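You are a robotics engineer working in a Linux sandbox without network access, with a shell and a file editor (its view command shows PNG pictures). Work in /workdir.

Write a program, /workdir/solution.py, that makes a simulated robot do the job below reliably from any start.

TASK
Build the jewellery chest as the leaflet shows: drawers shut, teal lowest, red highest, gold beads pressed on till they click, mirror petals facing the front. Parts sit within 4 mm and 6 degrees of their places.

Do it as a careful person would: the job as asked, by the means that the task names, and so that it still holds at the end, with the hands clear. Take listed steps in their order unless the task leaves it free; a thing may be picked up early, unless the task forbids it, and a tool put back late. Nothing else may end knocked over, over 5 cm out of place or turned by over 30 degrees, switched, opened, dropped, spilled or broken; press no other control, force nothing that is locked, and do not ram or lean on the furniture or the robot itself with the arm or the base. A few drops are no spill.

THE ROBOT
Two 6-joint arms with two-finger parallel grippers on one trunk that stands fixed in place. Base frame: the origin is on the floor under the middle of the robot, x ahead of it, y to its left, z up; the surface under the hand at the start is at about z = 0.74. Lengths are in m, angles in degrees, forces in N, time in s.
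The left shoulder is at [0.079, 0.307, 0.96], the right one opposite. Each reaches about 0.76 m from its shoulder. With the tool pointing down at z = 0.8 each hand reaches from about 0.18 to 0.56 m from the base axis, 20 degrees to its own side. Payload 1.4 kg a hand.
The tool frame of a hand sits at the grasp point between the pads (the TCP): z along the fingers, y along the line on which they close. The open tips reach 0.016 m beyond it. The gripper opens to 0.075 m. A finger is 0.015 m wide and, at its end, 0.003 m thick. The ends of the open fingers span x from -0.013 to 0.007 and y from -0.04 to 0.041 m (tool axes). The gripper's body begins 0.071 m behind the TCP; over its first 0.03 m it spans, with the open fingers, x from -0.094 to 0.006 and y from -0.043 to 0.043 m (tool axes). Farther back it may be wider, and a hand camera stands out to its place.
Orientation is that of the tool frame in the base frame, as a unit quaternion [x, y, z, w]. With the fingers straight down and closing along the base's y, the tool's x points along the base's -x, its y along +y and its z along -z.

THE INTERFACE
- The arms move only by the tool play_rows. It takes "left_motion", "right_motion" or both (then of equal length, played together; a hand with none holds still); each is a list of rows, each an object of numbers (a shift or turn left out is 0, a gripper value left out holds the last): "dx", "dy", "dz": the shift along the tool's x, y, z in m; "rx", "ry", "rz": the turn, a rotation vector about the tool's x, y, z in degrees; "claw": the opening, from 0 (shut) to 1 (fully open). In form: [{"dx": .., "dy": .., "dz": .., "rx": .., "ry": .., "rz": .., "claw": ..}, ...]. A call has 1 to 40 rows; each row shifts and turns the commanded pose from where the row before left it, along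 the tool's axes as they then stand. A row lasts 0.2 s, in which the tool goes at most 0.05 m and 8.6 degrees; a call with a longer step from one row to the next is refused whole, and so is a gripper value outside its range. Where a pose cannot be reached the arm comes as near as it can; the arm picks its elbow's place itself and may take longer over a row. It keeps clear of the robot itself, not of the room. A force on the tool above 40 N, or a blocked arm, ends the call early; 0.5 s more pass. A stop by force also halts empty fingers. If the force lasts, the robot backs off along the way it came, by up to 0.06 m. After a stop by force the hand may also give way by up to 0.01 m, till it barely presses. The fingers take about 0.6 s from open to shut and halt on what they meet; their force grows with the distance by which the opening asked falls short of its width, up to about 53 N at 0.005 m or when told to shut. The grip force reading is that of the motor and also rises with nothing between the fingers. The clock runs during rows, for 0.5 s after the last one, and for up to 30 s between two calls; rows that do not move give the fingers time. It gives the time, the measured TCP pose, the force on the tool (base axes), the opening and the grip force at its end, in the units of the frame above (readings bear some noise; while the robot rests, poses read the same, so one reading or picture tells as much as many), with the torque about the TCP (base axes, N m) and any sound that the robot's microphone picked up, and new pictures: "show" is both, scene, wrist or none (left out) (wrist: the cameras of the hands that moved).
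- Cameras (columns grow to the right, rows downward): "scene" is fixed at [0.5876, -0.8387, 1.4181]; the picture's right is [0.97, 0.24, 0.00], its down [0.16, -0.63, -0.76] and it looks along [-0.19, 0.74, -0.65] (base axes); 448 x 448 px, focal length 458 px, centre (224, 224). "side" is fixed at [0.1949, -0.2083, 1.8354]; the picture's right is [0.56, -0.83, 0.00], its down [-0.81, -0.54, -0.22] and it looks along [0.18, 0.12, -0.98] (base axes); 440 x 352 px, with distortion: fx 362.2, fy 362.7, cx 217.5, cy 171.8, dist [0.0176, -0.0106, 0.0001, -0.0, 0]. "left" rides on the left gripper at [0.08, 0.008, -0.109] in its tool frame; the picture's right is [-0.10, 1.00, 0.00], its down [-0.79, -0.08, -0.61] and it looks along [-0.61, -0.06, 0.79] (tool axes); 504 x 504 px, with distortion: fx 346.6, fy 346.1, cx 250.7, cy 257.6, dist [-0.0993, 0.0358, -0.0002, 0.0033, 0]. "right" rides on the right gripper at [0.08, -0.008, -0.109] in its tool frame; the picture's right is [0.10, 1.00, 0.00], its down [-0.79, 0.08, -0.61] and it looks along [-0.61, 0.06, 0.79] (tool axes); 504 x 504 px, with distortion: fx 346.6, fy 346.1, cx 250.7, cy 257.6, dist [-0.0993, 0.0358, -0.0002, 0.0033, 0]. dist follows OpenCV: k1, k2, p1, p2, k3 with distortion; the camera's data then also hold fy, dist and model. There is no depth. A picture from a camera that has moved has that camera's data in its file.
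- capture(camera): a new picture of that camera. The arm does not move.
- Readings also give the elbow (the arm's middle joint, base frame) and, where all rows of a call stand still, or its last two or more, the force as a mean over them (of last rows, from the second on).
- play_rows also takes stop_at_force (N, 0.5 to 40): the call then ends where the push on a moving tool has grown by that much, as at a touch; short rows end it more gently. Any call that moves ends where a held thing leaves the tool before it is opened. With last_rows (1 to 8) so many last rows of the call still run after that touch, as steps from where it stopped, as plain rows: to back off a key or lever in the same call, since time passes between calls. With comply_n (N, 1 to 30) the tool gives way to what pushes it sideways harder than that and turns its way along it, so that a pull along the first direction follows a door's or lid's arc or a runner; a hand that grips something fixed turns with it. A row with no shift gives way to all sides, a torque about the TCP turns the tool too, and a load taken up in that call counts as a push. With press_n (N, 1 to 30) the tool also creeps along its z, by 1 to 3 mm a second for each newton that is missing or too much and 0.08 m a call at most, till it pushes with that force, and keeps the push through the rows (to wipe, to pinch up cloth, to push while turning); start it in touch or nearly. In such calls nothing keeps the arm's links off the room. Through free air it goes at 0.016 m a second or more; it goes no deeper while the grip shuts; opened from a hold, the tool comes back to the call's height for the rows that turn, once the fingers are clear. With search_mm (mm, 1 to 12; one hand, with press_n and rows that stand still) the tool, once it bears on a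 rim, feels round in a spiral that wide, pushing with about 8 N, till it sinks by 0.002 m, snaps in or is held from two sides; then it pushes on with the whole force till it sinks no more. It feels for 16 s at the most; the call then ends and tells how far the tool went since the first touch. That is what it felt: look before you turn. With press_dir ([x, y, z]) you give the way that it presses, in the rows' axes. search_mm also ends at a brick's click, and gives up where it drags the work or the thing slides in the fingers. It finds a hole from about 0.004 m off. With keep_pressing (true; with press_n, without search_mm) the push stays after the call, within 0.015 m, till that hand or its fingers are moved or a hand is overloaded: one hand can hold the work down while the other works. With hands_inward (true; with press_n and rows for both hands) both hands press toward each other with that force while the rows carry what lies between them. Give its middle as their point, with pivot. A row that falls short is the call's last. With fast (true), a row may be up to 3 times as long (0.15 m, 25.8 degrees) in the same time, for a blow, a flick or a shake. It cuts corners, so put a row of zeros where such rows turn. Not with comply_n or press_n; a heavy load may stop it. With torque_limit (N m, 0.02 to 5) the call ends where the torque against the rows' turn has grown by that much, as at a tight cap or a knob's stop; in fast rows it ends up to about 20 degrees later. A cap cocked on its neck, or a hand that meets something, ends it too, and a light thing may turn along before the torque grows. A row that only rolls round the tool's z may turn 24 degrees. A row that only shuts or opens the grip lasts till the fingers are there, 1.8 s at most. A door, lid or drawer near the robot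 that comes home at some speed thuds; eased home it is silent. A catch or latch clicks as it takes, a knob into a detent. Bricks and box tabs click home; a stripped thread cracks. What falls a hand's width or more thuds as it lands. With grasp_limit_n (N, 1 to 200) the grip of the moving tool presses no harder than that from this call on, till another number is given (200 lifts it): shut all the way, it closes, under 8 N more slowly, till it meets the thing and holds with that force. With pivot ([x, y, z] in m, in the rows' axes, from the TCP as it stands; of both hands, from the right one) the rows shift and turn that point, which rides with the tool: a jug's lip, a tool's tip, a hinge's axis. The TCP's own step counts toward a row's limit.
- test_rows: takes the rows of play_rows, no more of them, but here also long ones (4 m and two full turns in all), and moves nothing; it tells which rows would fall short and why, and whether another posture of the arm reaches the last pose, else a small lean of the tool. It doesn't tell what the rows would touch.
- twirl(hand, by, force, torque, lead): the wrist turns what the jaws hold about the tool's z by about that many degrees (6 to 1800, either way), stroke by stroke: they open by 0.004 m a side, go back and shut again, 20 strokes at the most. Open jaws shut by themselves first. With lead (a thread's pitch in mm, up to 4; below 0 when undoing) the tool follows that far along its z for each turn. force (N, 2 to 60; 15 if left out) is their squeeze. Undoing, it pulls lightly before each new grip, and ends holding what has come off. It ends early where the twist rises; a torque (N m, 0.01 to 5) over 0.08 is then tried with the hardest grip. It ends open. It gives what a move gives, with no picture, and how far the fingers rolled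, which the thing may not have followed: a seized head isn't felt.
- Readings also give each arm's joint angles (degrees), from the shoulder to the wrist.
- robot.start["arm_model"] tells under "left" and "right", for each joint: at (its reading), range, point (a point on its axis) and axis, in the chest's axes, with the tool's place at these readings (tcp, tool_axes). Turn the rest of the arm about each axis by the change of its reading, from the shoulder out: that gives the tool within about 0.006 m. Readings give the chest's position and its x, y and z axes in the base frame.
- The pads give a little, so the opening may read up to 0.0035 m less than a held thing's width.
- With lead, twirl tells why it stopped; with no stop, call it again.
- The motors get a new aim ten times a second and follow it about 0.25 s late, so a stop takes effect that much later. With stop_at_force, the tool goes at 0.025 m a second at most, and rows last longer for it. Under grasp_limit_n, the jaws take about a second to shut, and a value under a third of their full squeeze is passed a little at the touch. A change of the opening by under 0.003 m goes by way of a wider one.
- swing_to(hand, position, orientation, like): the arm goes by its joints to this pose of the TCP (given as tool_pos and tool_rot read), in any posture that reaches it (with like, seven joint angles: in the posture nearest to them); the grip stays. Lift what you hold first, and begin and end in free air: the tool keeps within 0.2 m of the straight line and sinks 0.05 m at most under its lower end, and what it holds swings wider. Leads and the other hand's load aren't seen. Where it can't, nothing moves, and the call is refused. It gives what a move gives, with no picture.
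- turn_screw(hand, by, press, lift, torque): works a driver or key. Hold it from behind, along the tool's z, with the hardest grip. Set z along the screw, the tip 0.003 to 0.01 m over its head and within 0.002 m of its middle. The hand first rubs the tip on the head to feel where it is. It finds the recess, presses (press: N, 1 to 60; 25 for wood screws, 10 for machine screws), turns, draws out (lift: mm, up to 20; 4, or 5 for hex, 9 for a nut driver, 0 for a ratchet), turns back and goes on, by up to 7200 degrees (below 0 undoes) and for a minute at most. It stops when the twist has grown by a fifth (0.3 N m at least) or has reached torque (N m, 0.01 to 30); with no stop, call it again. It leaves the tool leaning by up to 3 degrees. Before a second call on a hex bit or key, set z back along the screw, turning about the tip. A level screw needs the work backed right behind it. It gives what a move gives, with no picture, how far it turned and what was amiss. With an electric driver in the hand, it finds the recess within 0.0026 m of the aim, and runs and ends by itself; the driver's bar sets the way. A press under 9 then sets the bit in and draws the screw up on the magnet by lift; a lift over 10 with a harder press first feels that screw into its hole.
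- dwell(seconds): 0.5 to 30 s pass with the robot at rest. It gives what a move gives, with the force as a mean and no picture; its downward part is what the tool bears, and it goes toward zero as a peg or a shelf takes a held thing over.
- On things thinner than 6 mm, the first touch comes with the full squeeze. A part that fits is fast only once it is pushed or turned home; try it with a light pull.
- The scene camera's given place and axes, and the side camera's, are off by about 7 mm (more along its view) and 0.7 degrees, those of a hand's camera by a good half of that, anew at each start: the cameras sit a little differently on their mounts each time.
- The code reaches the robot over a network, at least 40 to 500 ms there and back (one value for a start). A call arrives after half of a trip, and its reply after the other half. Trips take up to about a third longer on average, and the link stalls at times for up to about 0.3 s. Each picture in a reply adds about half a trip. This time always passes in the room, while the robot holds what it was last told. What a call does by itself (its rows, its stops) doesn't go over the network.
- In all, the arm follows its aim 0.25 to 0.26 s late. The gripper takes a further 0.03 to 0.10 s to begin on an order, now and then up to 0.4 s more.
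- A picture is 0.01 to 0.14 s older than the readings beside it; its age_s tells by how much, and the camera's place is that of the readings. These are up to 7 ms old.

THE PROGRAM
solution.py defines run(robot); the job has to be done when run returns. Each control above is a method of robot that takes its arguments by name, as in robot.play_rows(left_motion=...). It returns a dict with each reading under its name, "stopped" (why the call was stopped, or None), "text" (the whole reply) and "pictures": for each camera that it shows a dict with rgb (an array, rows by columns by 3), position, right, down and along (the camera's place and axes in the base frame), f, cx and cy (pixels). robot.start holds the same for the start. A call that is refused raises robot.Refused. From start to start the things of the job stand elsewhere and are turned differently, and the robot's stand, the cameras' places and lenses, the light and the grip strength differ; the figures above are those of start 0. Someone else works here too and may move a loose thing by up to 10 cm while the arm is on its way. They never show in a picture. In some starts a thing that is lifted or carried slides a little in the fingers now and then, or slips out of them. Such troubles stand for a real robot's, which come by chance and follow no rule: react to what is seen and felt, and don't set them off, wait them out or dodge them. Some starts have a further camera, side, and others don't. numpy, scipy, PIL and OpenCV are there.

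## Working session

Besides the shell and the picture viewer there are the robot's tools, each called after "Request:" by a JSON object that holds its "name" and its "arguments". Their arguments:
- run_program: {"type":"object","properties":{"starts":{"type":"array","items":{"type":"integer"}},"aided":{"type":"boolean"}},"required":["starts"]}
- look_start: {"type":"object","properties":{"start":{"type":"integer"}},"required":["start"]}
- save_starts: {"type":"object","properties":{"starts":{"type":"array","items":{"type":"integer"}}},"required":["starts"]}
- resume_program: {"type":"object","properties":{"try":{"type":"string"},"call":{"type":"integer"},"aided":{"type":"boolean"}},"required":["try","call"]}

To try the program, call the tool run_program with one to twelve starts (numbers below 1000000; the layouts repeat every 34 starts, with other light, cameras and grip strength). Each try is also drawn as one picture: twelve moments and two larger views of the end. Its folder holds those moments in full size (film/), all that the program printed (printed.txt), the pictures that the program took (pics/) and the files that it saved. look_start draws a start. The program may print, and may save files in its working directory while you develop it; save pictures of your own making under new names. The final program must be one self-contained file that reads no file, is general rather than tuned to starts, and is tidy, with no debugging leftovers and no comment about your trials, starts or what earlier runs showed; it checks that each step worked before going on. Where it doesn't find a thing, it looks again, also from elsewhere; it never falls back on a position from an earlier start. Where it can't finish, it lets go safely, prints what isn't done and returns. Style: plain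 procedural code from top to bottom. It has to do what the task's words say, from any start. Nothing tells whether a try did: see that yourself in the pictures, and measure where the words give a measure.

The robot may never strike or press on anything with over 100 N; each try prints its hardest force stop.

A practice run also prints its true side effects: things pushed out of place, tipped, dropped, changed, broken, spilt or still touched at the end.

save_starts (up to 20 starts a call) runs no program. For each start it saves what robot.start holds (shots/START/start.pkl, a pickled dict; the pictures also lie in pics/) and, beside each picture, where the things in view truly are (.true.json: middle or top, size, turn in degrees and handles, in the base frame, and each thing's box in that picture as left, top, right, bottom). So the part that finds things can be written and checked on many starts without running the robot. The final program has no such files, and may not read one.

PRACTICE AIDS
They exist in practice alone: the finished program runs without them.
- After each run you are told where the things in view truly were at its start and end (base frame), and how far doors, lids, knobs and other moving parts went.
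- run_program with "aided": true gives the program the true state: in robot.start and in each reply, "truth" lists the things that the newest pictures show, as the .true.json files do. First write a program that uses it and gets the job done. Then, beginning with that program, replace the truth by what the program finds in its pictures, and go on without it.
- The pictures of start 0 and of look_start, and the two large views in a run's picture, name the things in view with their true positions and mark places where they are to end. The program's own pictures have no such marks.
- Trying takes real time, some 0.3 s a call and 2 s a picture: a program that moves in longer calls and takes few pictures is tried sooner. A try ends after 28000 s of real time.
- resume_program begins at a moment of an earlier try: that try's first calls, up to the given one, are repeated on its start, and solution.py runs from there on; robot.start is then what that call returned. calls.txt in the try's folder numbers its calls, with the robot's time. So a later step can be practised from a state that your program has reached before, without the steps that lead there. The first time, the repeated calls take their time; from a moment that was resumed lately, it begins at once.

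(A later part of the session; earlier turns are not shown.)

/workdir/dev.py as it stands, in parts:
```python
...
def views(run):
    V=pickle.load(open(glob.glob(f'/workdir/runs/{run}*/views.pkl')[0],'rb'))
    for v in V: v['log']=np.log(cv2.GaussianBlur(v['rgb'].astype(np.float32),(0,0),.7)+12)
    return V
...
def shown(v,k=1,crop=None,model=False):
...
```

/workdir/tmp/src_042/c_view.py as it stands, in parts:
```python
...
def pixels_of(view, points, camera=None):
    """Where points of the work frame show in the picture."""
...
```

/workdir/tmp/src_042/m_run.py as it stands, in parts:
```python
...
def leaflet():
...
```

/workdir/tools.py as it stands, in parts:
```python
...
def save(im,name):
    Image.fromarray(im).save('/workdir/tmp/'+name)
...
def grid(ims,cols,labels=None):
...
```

```bash
cd /workdir && W=150 ./lg 043_start257 "===== first bead" 900 | grep -v 'look#\|fit \|push' | sed -n '22,62p'; cat src/i_find.py
```

```text
  1028 claw right 30.60 -> 30.60
1030 > find first bead
 1035 > study_bead right first bead
1048 plan first bead 3.0s [('right', -6, 0, 11, 0.6, 0.0, -0.8, 17)] 
1048 > pick first bead
  1074 claw right 0.00 -> 16.80
1076 > put first bead T[-49 0 38.5 -127.3 0 127.3]
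 1086 !! stopped in row 36 (right hand): the held thing left the tool; the commanded pose is now the measured one ['heard: thud', 'stopped in row 36 (
 1086 travel FAILED right
1086 < put False 
1086 > find first bead
 1092 > study_bead right first bead
1108 plan first bead 4.3s [('right', 6, 0, -11, -0.7, 0.0, 0.7, 17)] LAY
1108 > pick first bead
  1130 claw right 0.00 -> 16.50
1132 > set_down first bead
  1166 claw right 30.50 -> 31.00
1169 > find first bead
 1174 > study_bead right first bead
1186 plan first bead 2.3s [('right', 11, 0, 6, -0.8, 0.0, -0.6, 17)] LAY
1186 > pick first bead
  1206 claw right 0.00 -> 16.50
1208 > set_down first bead
  1222 claw right 30.50 -> 30.40
1224 > find first bead
 1228 > study_bead right first bead
1240 plan first bead 3.5s [('right', -6, 0, 11, 0.6, 0.0, -0.8, 17)] 
1240 > pick first bead
  1264 claw right 0.00 -> 17.10
1266 > put first bead T[-49 0 38.5 -127.3 0 127.3]
 1281 > take_aim first bead T[-49 0 38.5 -127.3 0 127.3]
 1286 > peck first bead T[-49 0 38.5 -127.3 0 127.3] 2
  1298 stroke r from [-7.3 -1.6 0.3] tip [7.5 -0.8 -1] F [-3.0, 0.0, 1.6]
  1298 pecked [-2 -0.8 -1 -0.1 0.3 0.1]
 1298 > snap_on first bead [1 0 0]
  1298 shove 6.00
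  1299 !! None ['heard: snap']
  1303 claw right 39.10 -> 39.00
1305 > seat first bead T[-49 0 38.5 -127.3 0 127.3]
 1305 inspect -0.38 [0.4 -0.8 0.9 0 0 -3]
1305 ===== second bead


# ---------------------------------------------------------------- finding parts

def spread_doubt(part, shift, height, tilt, spin):
    """A doubt about a part's pose; a bead's turn hardly shows, so it is left alone unless the bead may lie on its side."""
    turns = np.array([tilt, tilt, spin]) * ((0, 0, 3 * part["fallen"]) if part["kind"] == "bead" else 1)
    return np.diag(np.r_[shift, shift, height, turns] ** 2)


def resting_poses(shape):
    """The poses in which a shape lies steadily on the board, the upright one first."""
    if shape is SHAPES["bead"]:
        on_side = [pose(Z * 8.85, turn(Z * yaw) @ turn(Y * 90)) for yaw in range(0, 360, 30)]
        return [pose(Z * 7.5), pose(Z * 7.5, turn(Y * 180))] + on_side
    hull, centre, poses = ConvexHull(shape["corners"]), centre_of(shape), []
    a, b, c = shape["corners"][hull.simplices.T]
    for plane in hull.equations[np.argsort(-length(cross(b - a, c - a)))]:
        height, R = -(plane[:3] @ centre + plane[3]), Rotation.align_vectors([-Z], [plane[:3]])[0].as_matrix()
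        corners = (shape["corners"] - centre) @ R.T
        footing = corners[corners[:, 2] < 1 - height, :2]
        if -ConvexHull(footing, qhull_options="QJ").equations[:, 2].max() > 0.3 * height:
            if all(T[2, :3] @ R[2] < 0.995 for T in poses):
                poses.append(pose(Z * height - R @ centre, R))
    return sorted(poses, key=lambda T: -T[2, 2])


def colour_match(view, shape, poses, free):
    """For each pose: how well the faces' colours show in the picture's free parts, and how much of them is in view."""
    eyes = apply(inverse(poses), view["pose"][None, :3, 3])
    scores, shares, areas = [], [], []
    for colour in np.unique(shape["face colours"]):
        faces = shape["faces"][shape["face colours"] == colour]
        count, faces = len(faces), faces[np.random.default_rng(0).permutation(len(faces))[:90]]
        facing = np.maximum((unit(eyes - faces[:, 0]) * faces[:, 1]).sum(2), 0) + 1e-6
        if len(poses) == 1:
            facing = facing * ~hidden(faces[:, 0] + 0.3 * faces[:, 1], eyes[0, 0], [(shape, np.eye(4))], 0) + 1e-6
        pixels = pixels_of(view, apply(poses, faces[:, 0]))
        seen = facing * in_picture(view, pixels) * sample(free, pixels)
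        scores.append(((seen * sample(view["like"][colour], pixels)).sum(1) + 0.2 * (facing - seen).sum(1)) / facing.sum(1))
        shares.append(seen.sum(1) / facing.sum(1))
        areas.append(np.sqrt(count * facing.mean(1)))
    weights = np.array(areas) / np.sum(areas, 0)
    return np.prod((np.array(scores) + 0.002) ** weights, 0), (weights * shares).sum(0)


def search(world, view, name, middle):
    """Distinct poses on the board, around the middle, at which the part's colours show; the best few."""
    part, chance = world["parts"][name], np.random.default_rng(0)
    shape = part["shape"]
    free, size = 1 - silhouette(view, screens_in(world, view, [name])), length(shape["high"] - shape["low"])
    # The table around the board has the colour of card.
    rows, columns = np.nonzero(view["like"]["card"] > 0.3)
    free[rows, columns] *= on_board(view, np.c_[columns, rows], -3)[1]
    rows, columns = np.mgrid[:free.shape[0]:6, :free.shape[1]:6]
    on_table = on_board(view, np.c_[columns.ravel(), rows.ravel()], (40, 110 if name == "top" else 30))[1]
    free *= cv2.resize(on_table.reshape(rows.shape).astype(np.float32), free.shape[::-1])
    step, yaws = min(size / 6, 14), np.arange(0, 360, 20 if size > 40 else 360)
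    x, y, yaw = (each.ravel() for each in np.meshgrid(*[middle[k] + np.arange(-150, 151, step) for k in (0, 1)], yaws))
    places = np.c_[x, y, 0 * x, 0 * x, 0 * x, yaw]
    places = places[(x > -250) & (x < 115) & in_picture(view, pixels_of(view, places[:, :3]), -1.2 * size / 2)]
    found, rests = [], resting_poses(shape)[:None if part["fallen"] else 1]
    for rest in rests[:1 if part["kind"] == "bead" else None] if len(places) else []:
        rough = colour_match(view, shape, nudged(np.eye(4), places) @ rest, free)[0]
        for _ in range(4):
            best = places[[rough.argmax()]]
            rough[(length(places[:, :2] - best[0, :2]) < size / 2) & (np.cos(np.radians(places[:, 5] - best[0, 5])) > 0.5)] = 0
            for spread in (1, 0.5, 0.25):
                noise = spread * chance.normal(size=(300, 6)) * (step / 2, step / 2, 0, 0, 0, 10)
                tried = np.vstack([best, best[chance.integers(len(best), size=300)] + noise])
                scores = colour_match(view, shape, nudged(np.eye(4), tried) @ rest, free)[0]
                best = tried[np.argsort(-scores)[:8]]
            found.append((scores.max(), nudged(np.eye(4), best[0]) @ rest))
    found = [T for score, T in sorted(found, key=lambda each: -each[0])[:8] if score > 0.4]
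    if found and part["kind"] == "bead" and part["fallen"]:
        # Colour does not tell how a bead lies.
        return [shifted(rest, found[0][:3, 3] * (1, 1, 0)) for rest in rests]
    return found


def refit(world, view, name, doubt, T=None):
    """Fits a free part to the view.  Gives its pose, how well its edges and colours bear that out, and the share of it in view."""
    part, screens = world["parts"][name], screens_in(world, view, [name])
    T, support = fit_bodies([(view, screens)], [(part["shape"], part["pose"] if T is None else T)], doubt)
    colour, share = np.ravel(colour_match(view, part["shape"], T[None], 1 - silhouette(view, screens)))
    off_colour = share > 0.15 and colour - 0.2 * (1 - share) < 0.28 * share
    return T, support - off_colour * (0.3 if part["kind"] == "bead" else 0.15), share


def recognise(world, view, name, middle):
    """Looks in the view for a part, where it is taken to be and around the middle.  Tells whether it showed.

    A part that turns up only partly in view is not yet sure.  One that has fallen may lie anyhow, and lean on things."""
    part, found = world["parts"][name], [(0, None, False)]
    if part["known"]:
        T, support, share = refit(world, view, name, spread_doubt(part, 2.5, 1, 1.5, 2))
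        found = [(support - 0.1 * part["fallen"], T, share > 0.4 or not part["fallen"])]
    for guess in search(world, view, name, middle) if middle is not None and (found[0][0] < 0.75 or part["fallen"]) else []:
        for height, tilt, odds in ((0, 0, 0.05), (3, 7, 0.15)) if part["fallen"] else ((1.5, 2.5, 0.05),):
            T, support, share = refit(world, view, name, spread_doubt(part, 4, height, tilt, 5), guess)
            found.append((support - odds - max(0.5 - share, 0), T, share > 0.8))
    support, T, sure = max(found, key=lambda each: each[0])
    if support > 0.55:
        part.update(pose=T, known=True, sure=sure)
    return support > 0.55


def bore_shows(view, T):
    """Above zero if a bead's bore faces the camera and shows as a dark spot, below zero if it should but does not."""
    rings = apply(T, lathed([(0.5, -7.5), (5.4, -7.5)]))
    middle, rim = np.median(sample(view["log"], pixels_of(view, rings))[:, 0].reshape(2, -1), 1)
    return (T[:3, 2] @ unit(T[:3, 3] - view["pose"][:3, 3]) > 0.3) * (min(rim - middle, 0.6) - 0.25)


def study_bead(world, hand, name):
    """Finds out how a fallen bead lies: from above by its outline, then from one end by its bore."""
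    part, sights, wishes = world["parts"][name], [], {"steep": 85}
    for _ in range(2):
        view = look_at(world, hand, part["pose"][:3, 3] + box((-10, 10), (-10, 10), (0,)), distance=160, but=[name], **wishes)
        if view:
            sights.append((view, screens_in(world, view, [name])))
            fits = [fit_bodies(sights, [(part["shape"], shifted(rest, part["pose"][:3, 3] * (1, 1, 0)))], spread_doubt(part, 2, 0, 0, 4))
                    for rest in resting_poses(part["shape"])]
            part["pose"] = max(fits, key=lambda fit: fit[1] + sum(bore_shows(each, fit[0]) for each, _ in sights))[0]
        wishes = {"steep": 35, "along": part["pose"][:3, 2]} if abs(part["pose"][2, 2]) < 0.5 else {"steep": 45}


def find(world, name):
    """Looks for a part where it was last, then ever farther around, from changing sides.  Notes what else shows."""
    part = world["parts"][name]
    middle = (part["shape"]["low"] + part["shape"]["high"]) / 2
    last = apply(part["pose"], middle)
    spots = sorted((np.array([x, y, 10.0]) for x in (-140, 20) for y in range(-420, 421, 140)), key=lambda spot: length(spot - last))
    glimpsed = False
    for count, spot in enumerate([last, last] + spots):
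        spot = apply(part["pose"], middle) if glimpsed else spot
        targets = outline_near(world, [name], spot) if glimpsed else spot + box((-50, 0, 50), (-50, 0, 50), (0,))
        nearer = min(HANDS, key=lambda hand: length(true_base(world["arms"][hand])[:3, 3] - spot))
        for hand in (nearer, OTHER[nearer])[::-1 if count == 1 and not glimpsed else 1]:
            view = park(world, OTHER[hand]) and look_at(world, hand, targets, steep=60, distance=250, but=[name])
            if view:
                break
        part["fallen"] |= count > 4 and not glimpsed
        glimpsed = view and recognise(world, view, name, spot)
        if glimpsed and part["sure"]:
            for other, each in world["parts"].items():
                place = each["pose"][:3, 3]
                if not (each["sure"] or each["holder"]) and in_picture(view, pixels_of(view, place), 40):
                    recognise(world, view, other, None if each["known"] else place)
            if part["kind"] == "bead" and part["fallen"]:
                study_bead(world, hand, name)
            return True
    part["known"] = False
    return False
```

```bash
cd /workdir && cat src/g_look.py | sed -n '60,150p'; cat tmp/t64.py; for r in 252 256 249 266; do W=110 ./lg 043_start$r "===== third bead" 16 | grep 'fit\|look' | sed -n '3,9p'; done
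```

```text
        seen = in_picture(view, pixels) * sample(free, pixels)
        scores += (seen * (2 * sample(image, pixels) - 1)).mean(1)
    second, best = np.argsort(scores)[-2:]
    return shifts[best] if scores[best] > 0.8 and scores[best] > scores[second] + 0.3 else None


def place_view(world, view, T):
    """Takes T for the camera's pose, and with that for the pose of its hand."""
    arm = world["arms"][view["camera"]]
    arm["local"] = T @ inverse(true_camera(arm, arm["q"])[0])
    view.update(pose=T, hand=hand_bodies(tool_at(arm), arm["gap"])[:3])


def screens_in(world, view, but=()):
    return view["hand"] + arm_bodies(world["arms"][OTHER[view["camera"]]]) + part_bodies(world, but)


def look(world, hand):
    """A picture from this hand, placed by the board's grid; what that shows corrects the arm's model."""
    arm = world["arms"][hand]
    view = new_view(world["robot"].capture(camera=hand)["pictures"][hand])
    camera, A = true_camera(arm, arm["q"])
    view.update(camera=hand, placed=False, doubt=A @ arm["doubt"] @ A.T + LOCAL_DOUBT)
    place_view(world, view, arm["local"] @ camera)
    spread = np.sqrt(np.diag(view["doubt"]))
    pixels, normals = pale_lines(view)
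    spots, keep = on_board(view, pixels, 2 * spread[:2])
    keep[keep] = ~hidden(spots[keep], view["pose"][:3, 3], screens_in(world, view) if spread[:2].max() < 10 else view["hand"], 1.0)
    pixels, normals = pixels[keep], normals[keep]
    found = grid_fit(view, pixels, normals, view["pose"], (max(2, spread[2]), max(0.4, spread[3:].max())))
    add_tones(world, view, np.median(sample(view["log"], pixels + 3.5 * normals), 0) if found else None)
    if found and spread[:2].max() > 4:
        place_view(world, view, found[0])
        shift = whole_squares(view, spread[:2].max())
        found = None if shift is None else (shifted(found[0], shift), found[1])
        place_view(world, view, camera)
    if found:
        seen, weight = found[0], found[1] / 4 + 1e-6 * np.eye(6)
        view["miss"] = miss = difference(seen, camera)
        if miss @ np.linalg.solve(np.linalg.inv(weight) + view["doubt"], miss) < 120:
            arm["sightings"].append((arm["q"], seen, np.linalg.inv(np.linalg.inv(weight) + LOCAL_DOUBT)))
            learn_errors(arm)
            view.update(placed=True, doubt=np.linalg.inv(weight + np.linalg.inv(view["doubt"])))
            place_view(world, view, nudged(camera, view["doubt"] @ weight @ miss))
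    return view


def viewpoint(world, hand, targets, heading=None, steep=55, distance=190, but=(), wanted=22, athwart=np.zeros(3), along=None):
    """Joint angles from which this hand's camera sees each group of points, as nearly as wished.

    It may be wished to look athwart one direction and along another, either way."""
    arm, targets = world["arms"][hand], np.array(targets, float, ndmin=3)
    middle, base = targets.mean((0, 1)), true_base(arm)[:3, 3]
    natural = np.degrees(np.arctan2(middle[1] - base[1], middle[0] - base[0]))
    azimuth, elevation, far, aside, above = world["chance"].uniform((-110, 0, 0, -25, 0), (110, 88, 0.8, 25, 26), (6000, 5)).T
    azimuth, towards = natural + azimuth, (turn((natural + azimuth)[:, None] * Z) @ turn(elevation[:, None] * Y))[..., 0]
    tools = pose(R=hand_turn(azimuth + aside, 52 + above - elevation))
    eyes = middle - distance * np.exp(far)[:, None] * towards
    tools = shifted(tools, eyes - (tools @ arm["camera"])[:, :3, 3])
    q, seen = joints_to(arm, tools), apply(inverse(tools @ arm["camera"])[:, None], targets)
    across, down = np.moveaxis(seen[..., :2] / seen[..., 2:], -1, 0)
    in_view = (np.abs(across) < np.where(down < -0.13, 0.68, 0.24)) & (down > -0.68) & (down < 0.4)
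    cost = (abs(azimuth - (natural if heading is None else heading)) / 40 + abs(elevation - steep) / 25 + 4 * far + abs(above - 14) / 30
            + 6 * (towards @ athwart) ** 2 + np.maximum(12 - joint_margin(arm, q), 0) / 8)
    if along is not None:
        cost += 8 * np.maximum(0.7 - np.abs(towards @ along), 0)
    least = cost + 10 * (1 - in_view.mean(2)).sum(1)
    usable = np.nonzero(joint_margin(arm, q) > 2)[0]
    usable, screens = usable[np.argsort(least[usable])][:3000], part_bodies(world, but) + arm_bodies(world["arms"][OTHER[hand]])
    best = np.inf, None
    for batch in np.split(usable, range(100, len(usable), 100)):
        if len(batch) == 0 or least[batch[0]] > best[0] - 3 * len(targets):
            break
        for i in batch[free_room(world, hand, q[batch], 75, enough=wanted + 5, stride=7) > wanted + 2][:30]:
            shows = in_view[i] & ~hidden(targets.reshape(-1, 3), eyes[i], screens, -0.5).reshape(in_view[i].shape)
            total = cost[i] + 10 * (1 - shows.mean(1)).sum()
            if total < best[0] and free_room(world, hand, q[[i]], 75)[0] > wanted:
                best = total, q[i]
    return best[1]


def outline_near(world, names, spot):
    """Some points on these parts' edges, mostly near the spot."""
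    points = np.vstack([apply(pose_of(world, name), world["parts"][name]["shape"]["edges"][:, 0]) for name in names])
    near = np.exp(-length(points - spot) / 30)
    return world["chance"].choice(points, 30, p=near / near.sum())


def look_at(world, hand, targets, **wishes):
    goal = viewpoint(world, hand, targets, **wishes)
    return look(world, hand) if goal is not None and travel(world, hand, goal, claw=75) else None
exec(open('/workdir/dev.py').read())
run=sys.argv[1]; V=views(run); ims=[]
for k in sys.argv[2:]:
    im=np.ascontiguousarray(cv2.resize(shown(V[int(k)],1),(400,400),interpolation=cv2.INTER_AREA)); cv2.putText(im,k,(3,14),0,.5,(255,255,0)); ims.append(im)
save(grid(ims,4),'b1.png')
  856 look#59 r UNPLACED None
  856 fit 59 red [-0.3 -1.6 0.2 0 -0.1 -0.4] 0.61
  856 fit 59 peg [0.1 0.1 -0.4 0 0 0] 0.90
  862 look#60 l  [-0.8 0.8 -1 0 -0.1 0.2]
  862 fit 60 red [0.5 0.7 -0.7 -0.1 0 -0.2] 0.47
  862 fit 59 bead [-0.1 -0.1 0.1 0 0 0] 0.81
  862 fit 60 bead [0 0 0 0 0 0] 0.00
  1106 look#68 r UNPLACED None
  1106 fit 68 red [-0.5 -3.1 0.5 0.1 -0.1 -0.2] 0.60
  1106 fit 68 peg [0.1 -0.1 -0.4 0 0 0] 0.88
  1113 look#69 l  [0.2 1.1 0.4 -0.1 0.1 0]
  1113 fit 69 red [1.7 -0.1 0.6 0.2 0.1 0.8] 0.89
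  1113 fit 68 bead [0.1 0 -0.3 0 0 0] 0.81
  1113 fit 69 bead [0 0 0 0 0 0] 0.00
  1048 look#71 r  [11.7 11.6 -7.1 -0.3 -0.6 -1]
  1048 fit 71 red [2.1 -0.3 -1.5 0 -0.1 -0.1] 0.82
  1048 fit 71 peg [-0.4 -0.1 2.1 0 0 0] 0.77
  1053 look#72 l  [0.2 1.6 0.3 0 0 0.2]
  1053 fit 72 red [1 -0.4 0.5 0 0 0.2] 0.89
  1053 fit 71 bead [-0.3 -0.3 0.7 0 0 0] 0.81
  1053 fit 72 bead [-1 -0.2 0.2 0 0 0] 0.95
  862 look#66 r UNPLACED None
  862 fit 66 red [2.3 -1 0.9 -0.2 -0.1 -0.3] 0.74
  862 fit 66 peg [-0.1 -0.1 0.4 0 0 0] 0.77
  868 look#67 l  [1.2 1.1 1.2 0.1 0 0.1]
  868 fit 67 red [1 -0.5 0.3 0 0.1 0.1] 0.85
  868 fit 66 bead [-0.4 0.5 0.9 0 0 0] 0.84
  868 fit 67 bead [-1 -0.2 0 0 0 0] 1.00
```

```bash
cd /workdir && cat > tmp/t78.py <<'E'
exec(open('/workdir/dev.py').read())
ims=[]; J=leaflet()
for a in sys.argv[1:]:
    run,ks=a.split(':'); V=views(run)
    for k in ks.split(','):
        v=V[int(k)]; n=[n for n,p in v['state']['parts'].items() if p['holder']][0]
        c=pixels_of(v,(J[n]['mouth']-10*X+5*Z)[None])[0]; h=75
        c=np.clip(c,h,504-h)
        im=np.ascontiguousarray(shown(v,3,(int(c[0]-h),int(c[1]-h),int(c[0]-h)+2*h,int(c[1]-h)+2*h))); im=cv2.resize(im,(400,400),interpolation=cv2.INTER_AREA); cv2.putText(im,run[-3:]+' '+k,(3,14),0,.5,(255,255,0)); ims.append(im)
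save(grid(ims,4),'b1.png')
E
python tmp/t78.py 043_start252:59,60 043_start256:68,69 043_start249:71,72 043_start266:66,67
```

```text
(no output)
```

View /workdir/tmp/b1.png

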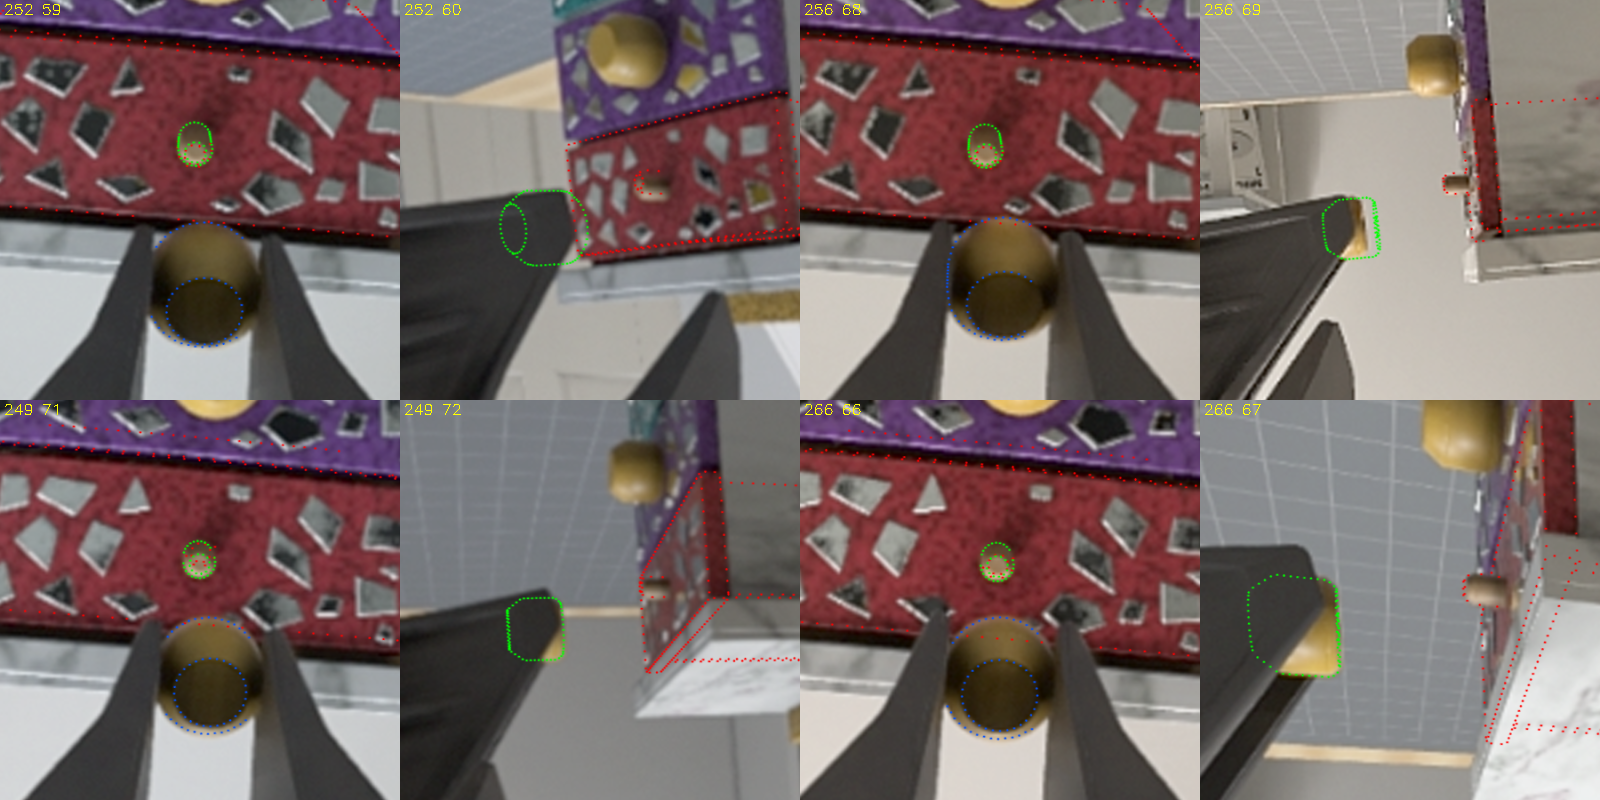

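```bash
cd /workdir && cat > tmp/t79.py <<'E'
import glob,sys,re,numpy as np
np.set_printoptions(suppress=True,precision=2)
R={}
for d in sorted(sum([glob.glob(f'runs/{r}*') for r in sys.argv[1:]],[])):
    L=open(d+'/log.txt').read().split('\n'); job=''
    for i,l in enumerate(L):
        if '=====' in l: job=' '.join(l.split()[2:])
        if 'from [' in l:
            a=[np.array(x.replace(',',' ').split(),float) for x in re.findall(r'\[([^\]]*)\]',l)]
            R.setdefault(job,[]).append(np.r_[a[0],a[1]-a[0]*((0,1,1) if 'bead' in job or 'drawer' in job else (1,1,0)),a[2]])
for j,a in R.items():
    a=np.array(a); print('%-18s'%j,len(a),'from',a[:,:3].mean(0),a[:,:3].std(0),'drift',a[:,3:6].mean(0),a[:,3:6].std(0),'F',a[:,6:].mean(0).round(1))
E
python tmp/t79.py 042 043
```

```text
first side panel   15 from [ 0.09 -0.22  6.17] [0.77 0.73 0.69] drift [ 0.31  0.25 -5.58] [0.97 1.21 3.03] F [-0.   0.1  1.7]
second side panel  14 from [ 0.19 -0.14  5.99] [0.66 0.75 0.54] drift [ 1.52 -0.21 -3.64] [1.01 0.94 4.02] F [-0.2 -0.2  1.1]
back panel         15 from [-1.03 -0.06  5.3 ] [0.88 0.58 0.75] drift [ 0.53  0.26 -3.87] [0.85 0.84 3.36] F [0.2 0.1 1.9]
top                12 from [0.03 0.05 6.04] [0.4  0.55 0.35] drift [ 0.25  0.56 -6.54] [0.76 0.75 0.5 ] F [ 0.3 -0.6  1.5]
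teal drawer        12 from [-6.    0.24  2.03] [0.48 0.5  0.39] drift [14.31 -0.49 -1.84] [0.58 0.87 1.15] F [-0.9  0.6  0.1]
purple drawer      12 from [-6.02  0.06  1.97] [0.47 0.47 0.57] drift [13.97  0.45 -1.6 ] [0.67 0.86 0.73] F [-1.2 -0.5  0.3]
red drawer         12 from [-6.19  0.07  1.97] [0.52 0.47 0.44] drift [14.55  0.67 -1.57] [1.06 1.02 0.76] F [-0.8 -0.6 -0.1]
first bead         14 from [-5.97 -0.19  0.15] [0.69 0.58 0.58] drift [ 6.96  0.02 -0.84] [1.99 0.7  1.77] F [-2.9 -0.6  2.1]
second bead        16 from [-5.93  0.01  0.18] [0.43 0.54 0.42] drift [ 7.26 -0.34 -0.46] [1.69 1.05 0.83] F [-2.1 -0.6  0.7]
third bead         18 from [-6.04 -0.06  0.02] [0.5  0.44 0.51] drift [ 6.97  0.06 -0.56] [1.82 0.61 0.91] F [-3.5 -0.7  1.2]
first short petal  14 from [-0.01 -0.03  6.03] [0.62 0.45 0.61] drift [-0.01  0.44 -5.87] [1.01 0.48 3.37] F [0.8 0.  1.2]
second short petal 15 from [-0.23  0.16  5.71] [0.57 0.52 0.72] drift [ 1.44  1.42 -5.49] [2.43 2.47 3.78] F [0.4 0.  1.1]
tall petal         12 from [-0.23 -0.13  5.85] [0.57 0.58 0.5 ] drift [ 0.48  0.39 -6.9 ] [0.88 0.54 2.1 ] F [ 0.3 -0.1  0.4]
```

```bash
cd /workdir && for r in 249 252 256 266; do echo "## $r"; awk '/===== third bead/{on=1} /===== first short/{on=0} on' runs/043_start$r/log.txt | awk '/> steady/{st=1} /peg/{if(st)print "   last steady:" last; st=0} {if(st){last=$0}} /> peck/{p=1} /> take_aim|> seat/{p=0} p' | grep -v '> peck\|> snap\|shove\|claw\|pecked' | sed 's/lead \[\([^ ]* [^ ]* [^ ]*\)[^]]*\]/lead \1/; s/push \[\([^ ]* [^ ]* [^ ]*\)[^]]*\]/push \1/' | awk '/stroke . \[/{printf " s%s,%s,%s", $4,$5,$6; next} {print}' | cut -c1-210; done
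```

```text
## 249
   last steady: 1070 look#73 r UNPLACED None
 s[1.1,0.5,0.7 s[-0.2,-0.6,0.4  1076 stroke r from [-6.2 -0.6 0.4] tip [3.1 -0.5 -1.8] F [-6.6, -0.2, 2.1]
  1076 > rub right [1 0 0] -3
  1080   push -0.2 0.2 -1.2 lead 6.7 -0.1 -1.6 F [-8.5, -0.2, 5.0]
  1081   push 0.5 0.3 -1.6 lead 9.3 -0.4 -0.7 F [-7.9, -0.5, 3.8]
  1082   push 5 -0.7 -5.9 lead 7 0.4 4.2 F [-3.9, 0.1, 2.3]
  1082   push 5.6 -0.8 -5.9 lead 9.8 0.8 6.6 F [-5.5, -0.9, 3.1]
  1083   push 6.1 -0.8 -6 lead 10.8 1.1 9.1 F [-6.6, 0.5, 3.8]
 1083 < snap_on False 
 s[-1.2,-1,-1.3   last steady: 1127 look#77 r UNPLACED [-20.5 0.1 -0.2 0 0.1 0]
 s[-4.8,-1.5,-6.5 s[-3.6,-2.2,-4.3 s[-2.8,-1.1,-2.7 s[-1.6,0.3,-2 s[-1.2,0.4,-1.5  1139 stroke r from [-7.2 0.4 -1.6] tip [5.1 0.8 -1] F [-10.2, -0.5, 2.6]
  1139 > rub right [1 0 0] -3
  1142   push 1.2 -0.1 0.7 lead 5.4 0.1 -3.5 F [-13.5, -0.2, 6.8]
  1143   push 6 0.7 4.2 lead 5.2 -0.8 -7.4 F [-15.1, -3.1, 4.9]
  1144   push 12.6 1 8.1 lead 2.3 -1.4 -13 F [-13.3, -2.3, 4.5]
 1144 < snap_on False 
 s[9.5,3.2,13.6   last steady: 1175 look#80 r UNPLACED None
 s[7.2,2.5,9.5 s[-0.8,-0.3,-0.1  1181 stroke r from [-6.8 -0.4 -0.1] tip [9 -0.5 0] F [-1.0, -0.9, 0.2]
  1182 !! None ['heard: snap']
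  1182   push 3.1 -0.2 0 lead 3.5 0.3 -2.7 F [-3.7, -0.9, -0.2]
 1185 > let_go right 38.80 0
## 252
   last steady: 880 look#61 r UNPLACED None
 s[-0.2,0.9,0.2  885 stroke r from [-6.2 0.9 0.2] tip [5.7 0 -1.2] F [-3.3, -1.6, 2.2]
  886   push 0.8 0.3 -0.8 lead 5.9 0.1 -2.2 F [-5.0, -2.0, 2.4]
  887   push 2.2 0.4 -0.6 lead 8.8 -0.2 -2.2 F [-8.2, -2.8, 2.0]
  888   push 3.3 0.7 -1 lead 10.6 -0.8 -1.5 F [-8.0, -1.6, 1.1]
  889   push 3.9 0.6 -1.5 lead 11 -1 -0.7 F [-8.8, -1.5, 2.1]
 889 < snap_on False 
 s[-1,0.9,-1.3   last steady: 923 look#64 r UNPLACED None
 s[0,-1.6,1.3 s[0.6,0.9,-1.7 s[-0.3,0,-0.4  932 stroke r from [-6.3 -0.1 -0.3] tip [7.8 0.8 0.1] F [-1.0, -0.9, -1.7]
  933 !! None ['heard: snap']
  933   push 1.9 -0.2 -0.3 lead 4.8 0.6 -2.7 F [-3.0, -1.0, 1.7]
 936 > let_go right 38.70 0
## 256
   last steady: 1130 look#70 r UNPLACED None
 s[-0.4,-2.6,-2.2 s[1.7,1.1,-0.6 s[-1.6,-0.1,0.1 s[0.1,1.6,-0.5 s[-0.3,-0.1,-0.6  1144 stroke r from [-6.3 -0.1 -0.7] tip [6.2 -1.1 -0.9] F [-6.4, -3.0, 2.7]
  1145   push 0.8 0.6 0.4 lead 5.9 -0.2 -3.4 F [-6.8, -1.5, 1.0]
  1146   push 1.7 0.8 0 lead 9.3 -0.8 -3.2 F [-6.7, -2.2, 2.6]
  1147   push 2.8 1.4 0.1 lead 10.6 -1.8 -3.4 F [-7.4, -1.0, 2.0]
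  1148   push 3.3 1.6 -0.2 lead 11.1 -2.7 -3.1 F [-7.7, -1.5, 1.9]
 1148 < snap_on False 
 s[0.6,1.4,2 s[0.4,-1.5,0.7   last steady: 1184 look#73 r UNPLACED None
 s[-1.3,-2.3,-3.1 s[0.7,0.5,0.1  1191 stroke r from [-5.3 0.4 0.1] tip [8.5 0.2 -0.3] F [-2.4, -0.4, 0.8]
  1193 !! None ['heard: snap']
  1193   push 1.5 -0.1 0.7 lead 5.3 0.5 -3.8 F [-5.2, -1.2, 0.8]
 1196 > let_go right 38.70 0
## 266
   last steady: 886 look#68 r UNPLACED None
 s[1.2,-0.2,0.9 s[-0.3,0.4,0.7  892 stroke r from [-6.3 0.4 0.7] tip [4.1 0.4 -0.9] F [-7.8, -1.2, 3.3]
  892 > rub right [1 0 0] -3
  896   push 0.2 0.3 -1.3 lead 6.4 -0.4 -1.6 F [-6.3, -0.6, 4.1]
  897   push 2.1 0.5 -1.7 lead 8.1 -0.8 -0.7 F [-7.8, -0.1, 2.2]
  898   push 6.4 0 -4.2 lead 7.2 -0.6 2.4 F [-7.2, -0.9, 3.0]
 898 < snap_on False 
 s[-1.4,-0.5,-1.7   last steady: 934 look#73 r UNPLACED None
 s[-1.8,2.2,12.7 s[6.8,3.3,17.9 939 < peck False 
 s[0.5,-0.1,-0.6   last steady: 968 look#76 r UNPLACED None
 s[0.3,0,0.3  973 stroke r from [-5.7 0.1 0.3] tip [3.5 0.8 -2.4] F [-6.2, -0.1, 2.4]
  973 > rub right [1 0 0] -3
 s[-1,-0.1,-0.6 s[0.2,-0.1,0.2  982 stroke r from [-5.8 0 0.2] tip [8.6 -0.2 -0.3] F [-2.3, -0.3, 0.4]
  983 !! None ['heard: snap']
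  983   push 1.8 -0.1 0.5 lead 4.8 0 -3.4 F [-6.4, -0.1, 3.1]
 986 > let_go right 38.80 0
```

```bash
cd /workdir && python tmp/t78.py 043_start249:73,74,76,77 043_start266:68,69,71,73
```

```text
(no output)
```

View /workdir/tmp/b1.png

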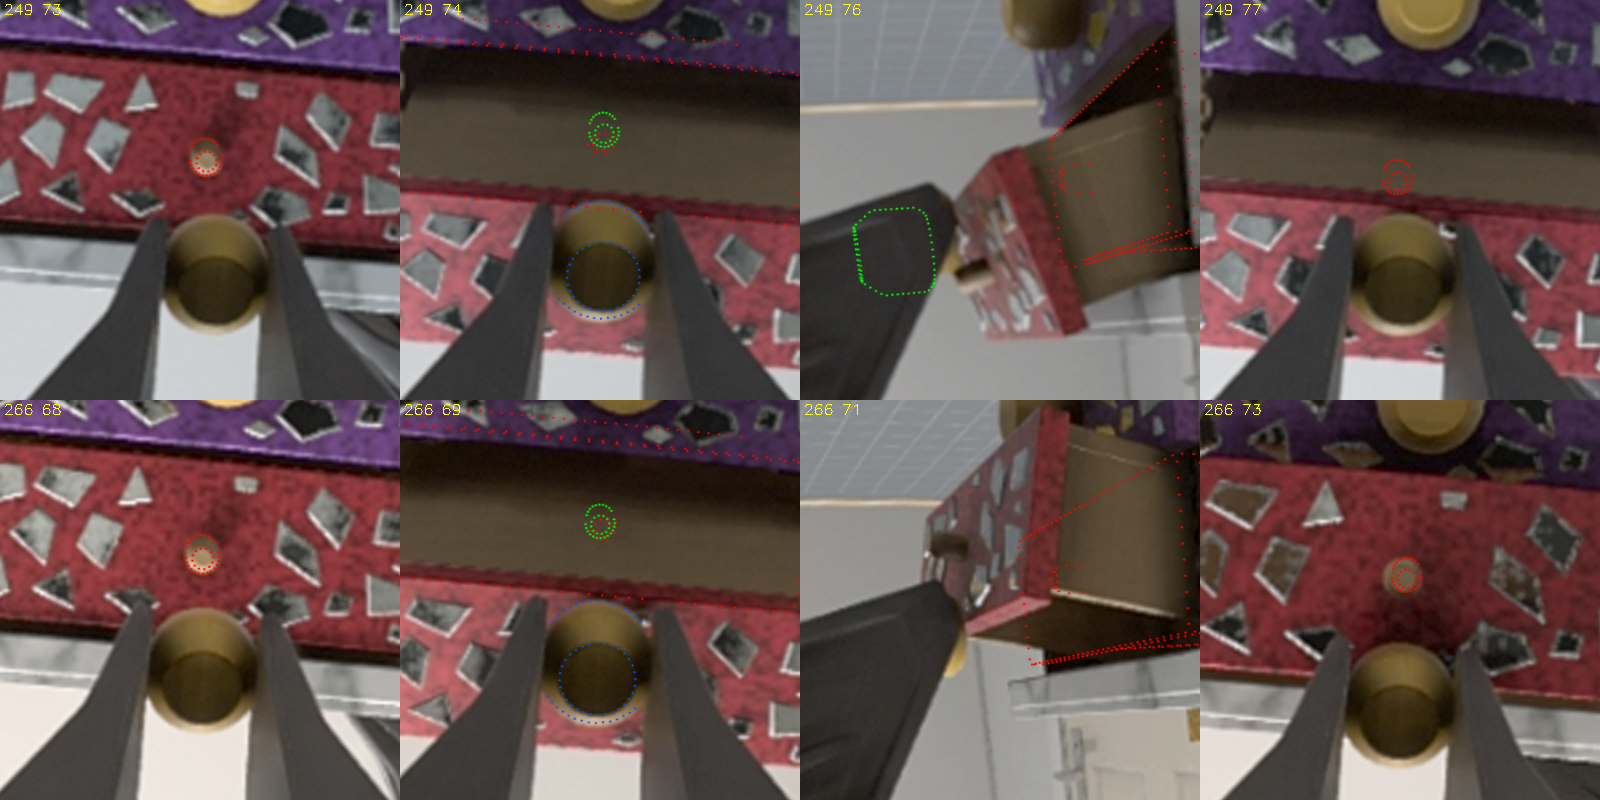

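```bash
cd /workdir && cat > tmp/t80.py <<'E'
import glob,sys,re,numpy as np
rows=[]
nums=lambda l:[np.array(x.replace(',',' ').split(),float) for x in re.findall(r'\[([-0-9., ]*)\]',l)]
f=lambda a:' '.join('%.1f'%x for x in a)
for d in sorted(sum([glob.glob(f'runs/{r}*') for r in sys.argv[1:]],[])):
    L=open(d+'/log.txt').read().split('\n'); job=''; b=''
    for i,l in enumerate(L):
        if '=====' in l: job=' '.join(l.split()[2:])
        if 'bead' not in job: continue
        if ' bead [' in l and 'fit' in l: b=nums(l)[0][0]
        if 'from [' in l:
            a=nums(l); s='%s %s b%.0f from %s tip %s F%.0f,%.0f'%(job[:3],d[-3:],b,f(a[0][1:]),f(a[1]),a[2][0],a[2][2]); snap='snap' in L[i-1]; end=None
            for m in L[i+1:]:
                if 'stroke' in m or 'let_go' in m or 'take_aim' in m: break
                if '> rub' in m: s+=' RUB'
                if 'pecked' in m: p=nums(m)[0][:3]+(9.5,0,0); s+=(' '+f(p))*('RUB' in s)
                if 'push' in m: end=p+nums(m)[0][:3]
                if '!!' in m and 'snap' in m: snap=True
            rows.append(s+(' end '+f(end) if end is not None else '')+(' OK' if snap else ' --'))
print('\n'.join(sorted(rows,key=lambda r:(r[-2:],r[:3]))))
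E
python tmp/t80.py 042 043
```

```text
fir 212 b-1 from -0.2 0.0 tip 3.6 1.1 -3.0 F-3,1 RUB --
fir 212 b-1 from -0.3 0.6 tip 3.4 -1.3 -5.3 F-3,2 RUB 4.2 -1.2 -6.6 --
sec 234 b-3 from -0.1 0.1 tip 7.6 0.1 0.0 F-2,1 end 10.0 -0.5 -0.8 --
sec 243 b-5 from -0.1 0.3 tip 6.9 -2.9 -0.8 F-1,-1 --
sec 249 b0 from -0.4 0.3 tip 6.4 -0.2 -1.4 F-4,2 end 7.9 -1.0 -2.4 --
sec 256 b-1 from 0.6 0.2 tip 3.9 1.1 -0.2 F-5,2 RUB --
thi 249 b-1 from -0.6 0.4 tip 3.1 -0.5 -1.8 F-7,2 RUB 6.6 0.7 -2.7 end 12.7 -0.1 -8.7 --
thi 249 b7 from 0.4 -1.6 tip 5.1 0.8 -1.0 F-10,3 RUB 10.4 1.7 2.1 end 23.0 2.7 10.2 --
thi 252 b0 from 0.9 0.2 tip 5.7 0.0 -1.2 F-3,2 end 9.6 0.6 -2.7 --
thi 256 b0 from -0.1 -0.7 tip 6.2 -1.1 -0.9 F-6,3 end 9.5 0.5 -1.0 --
thi 266 b-1 from 0.4 0.7 tip 4.1 0.4 -0.9 F-8,3 RUB 9.5 1.5 0.7 end 15.9 1.5 -3.5 --
thi 266 b0 from 0.1 0.3 tip 3.5 0.8 -2.4 F-6,2 RUB --
fir 206 b-1 from 0.1 0.3 tip 9.2 -0.2 0.0 F-1,1 OK
fir 212 b-0 from 0.5 0.4 tip 7.1 0.0 -0.2 F-3,2 end 8.4 -0.1 0.1 OK
fir 227 b-2 from -0.8 0.0 tip 7.0 0.3 -0.1 F-4,2 end 8.2 -0.2 0.3 OK
fir 234 b-1 from -0.6 -0.4 tip 8.4 -0.4 0.7 F-1,2 OK
fir 243 b-0 from 0.5 -0.2 tip 3.3 0.0 -0.8 F-8,7 RUB 9.2 0.7 0.0 OK
fir 249 b-2 from 0.5 -0.7 tip 7.6 0.2 -0.2 F-3,2 end 8.8 0.3 0.2 OK
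fir 251 b0 from -0.5 0.5 tip 8.7 -0.2 0.5 F-1,0 end 10.5 -0.7 -0.3 OK
fir 252 b-0 from -0.5 0.0 tip 9.3 -0.1 -0.4 F-4,4 end 10.2 -0.3 0.1 OK
fir 256 b-2 from -0.2 -0.4 tip 7.0 -0.4 0.6 F-1,1 end 9.4 -0.8 -0.2 OK
fir 257 b-1 from -1.6 0.3 tip 7.5 -0.8 -1.0 F-3,2 end 9.0 -1.1 -1.0 OK
fir 266 b-2 from 0.1 -0.1 tip 7.2 0.2 -0.1 F-4,3 end 8.6 0.1 0.2 OK
fir 270 b-1 from 0.4 1.8 tip 8.2 -0.7 -0.4 F-1,2 end 9.7 -1.4 -0.4 OK
sec 206 b-3 from -0.2 0.6 tip 7.6 -0.5 -0.1 F-1,0 end 8.8 -0.9 -0.2 OK
sec 212 b-5 from -1.3 -0.2 tip 7.4 -0.3 0.2 F-2,0 end 8.8 -0.6 0.3 OK
sec 227 b-3 from 0.2 -0.6 tip 8.2 -0.8 -0.5 F-2,-0 end 10.0 -1.2 -0.9 OK
sec 234 b0 from -0.4 0.9 tip 9.1 0.6 -0.7 F-1,1 end 11.1 0.2 -1.3 OK
sec 243 b5 from -0.4 0.1 tip 9.4 0.2 0.9 F-1,-0 end 14.1 0.3 0.4 OK
sec 249 b-2 from 0.2 0.3 tip 7.5 -0.5 -1.5 F-3,0 end 9.1 -0.5 -1.2 OK
sec 251 b-3 from 0.5 0.4 tip 2.6 0.0 0.2 F-6,2 RUB 9.3 -1.6 -0.9 OK
sec 252 b-2 from -0.6 -0.8 tip 8.3 -0.1 0.4 F-0,1 end 9.8 -0.3 0.3 OK
sec 256 b-1 from 0.9 0.1 tip 7.7 -0.4 -0.4 F-0,0 end 10.5 -1.2 -0.8 OK
sec 257 b-2 from 0.5 0.1 tip 8.3 -1.4 -0.1 F-3,1 OK
sec 266 b-3 from 0.4 0.6 tip 7.6 -0.8 0.0 F-1,0 end 9.3 -0.8 0.4 OK
sec 270 b-1 from 0.3 0.5 tip 7.6 0.5 -0.4 F-2,2 end 9.3 0.1 -0.5 OK
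thi 206 b-4 from -0.5 0.1 tip 8.3 -0.1 0.8 F-0,1 end 10.1 0.3 0.5 OK
thi 212 b-5 from -0.8 -0.4 tip 7.3 0.0 -0.5 F-3,0 end 9.3 0.5 0.0 OK
thi 227 b-3 from -0.4 0.1 tip 7.9 -0.1 -0.7 F-2,1 end 9.6 0.0 -0.4 OK
thi 234 b-3 from 0.6 0.4 tip 7.6 -0.6 -0.5 F-1,1 OK
thi 243 b-3 from -0.1 0.5 tip 7.9 0.6 -0.2 F-2,2 end 9.5 0.0 0.1 OK
thi 249 b0 from -0.4 -0.1 tip 9.0 -0.5 0.0 F-1,0 end 12.1 -0.7 0.0 OK
thi 251 b-2 from -0.3 0.0 tip 8.4 0.4 0.4 F-2,-0 end 10.1 0.6 1.0 OK
thi 252 b-2 from -0.1 -0.3 tip 7.8 0.8 0.1 F-1,-2 end 9.7 0.6 -0.2 OK
thi 256 b-2 from 0.4 0.1 tip 8.5 0.2 -0.3 F-2,1 end 10.0 0.1 0.4 OK
thi 257 b-4 from -0.4 0.3 tip 8.0 -0.5 0.2 F-2,1 OK
thi 266 b0 from 0.0 0.2 tip 8.6 -0.2 -0.3 F-2,0 end 10.4 -0.3 0.4 OK
thi 270 b-4 from -0.2 0.1 tip 8.4 -0.5 -0.5 F-2,0 end 9.8 -0.7 -0.6 OK
```

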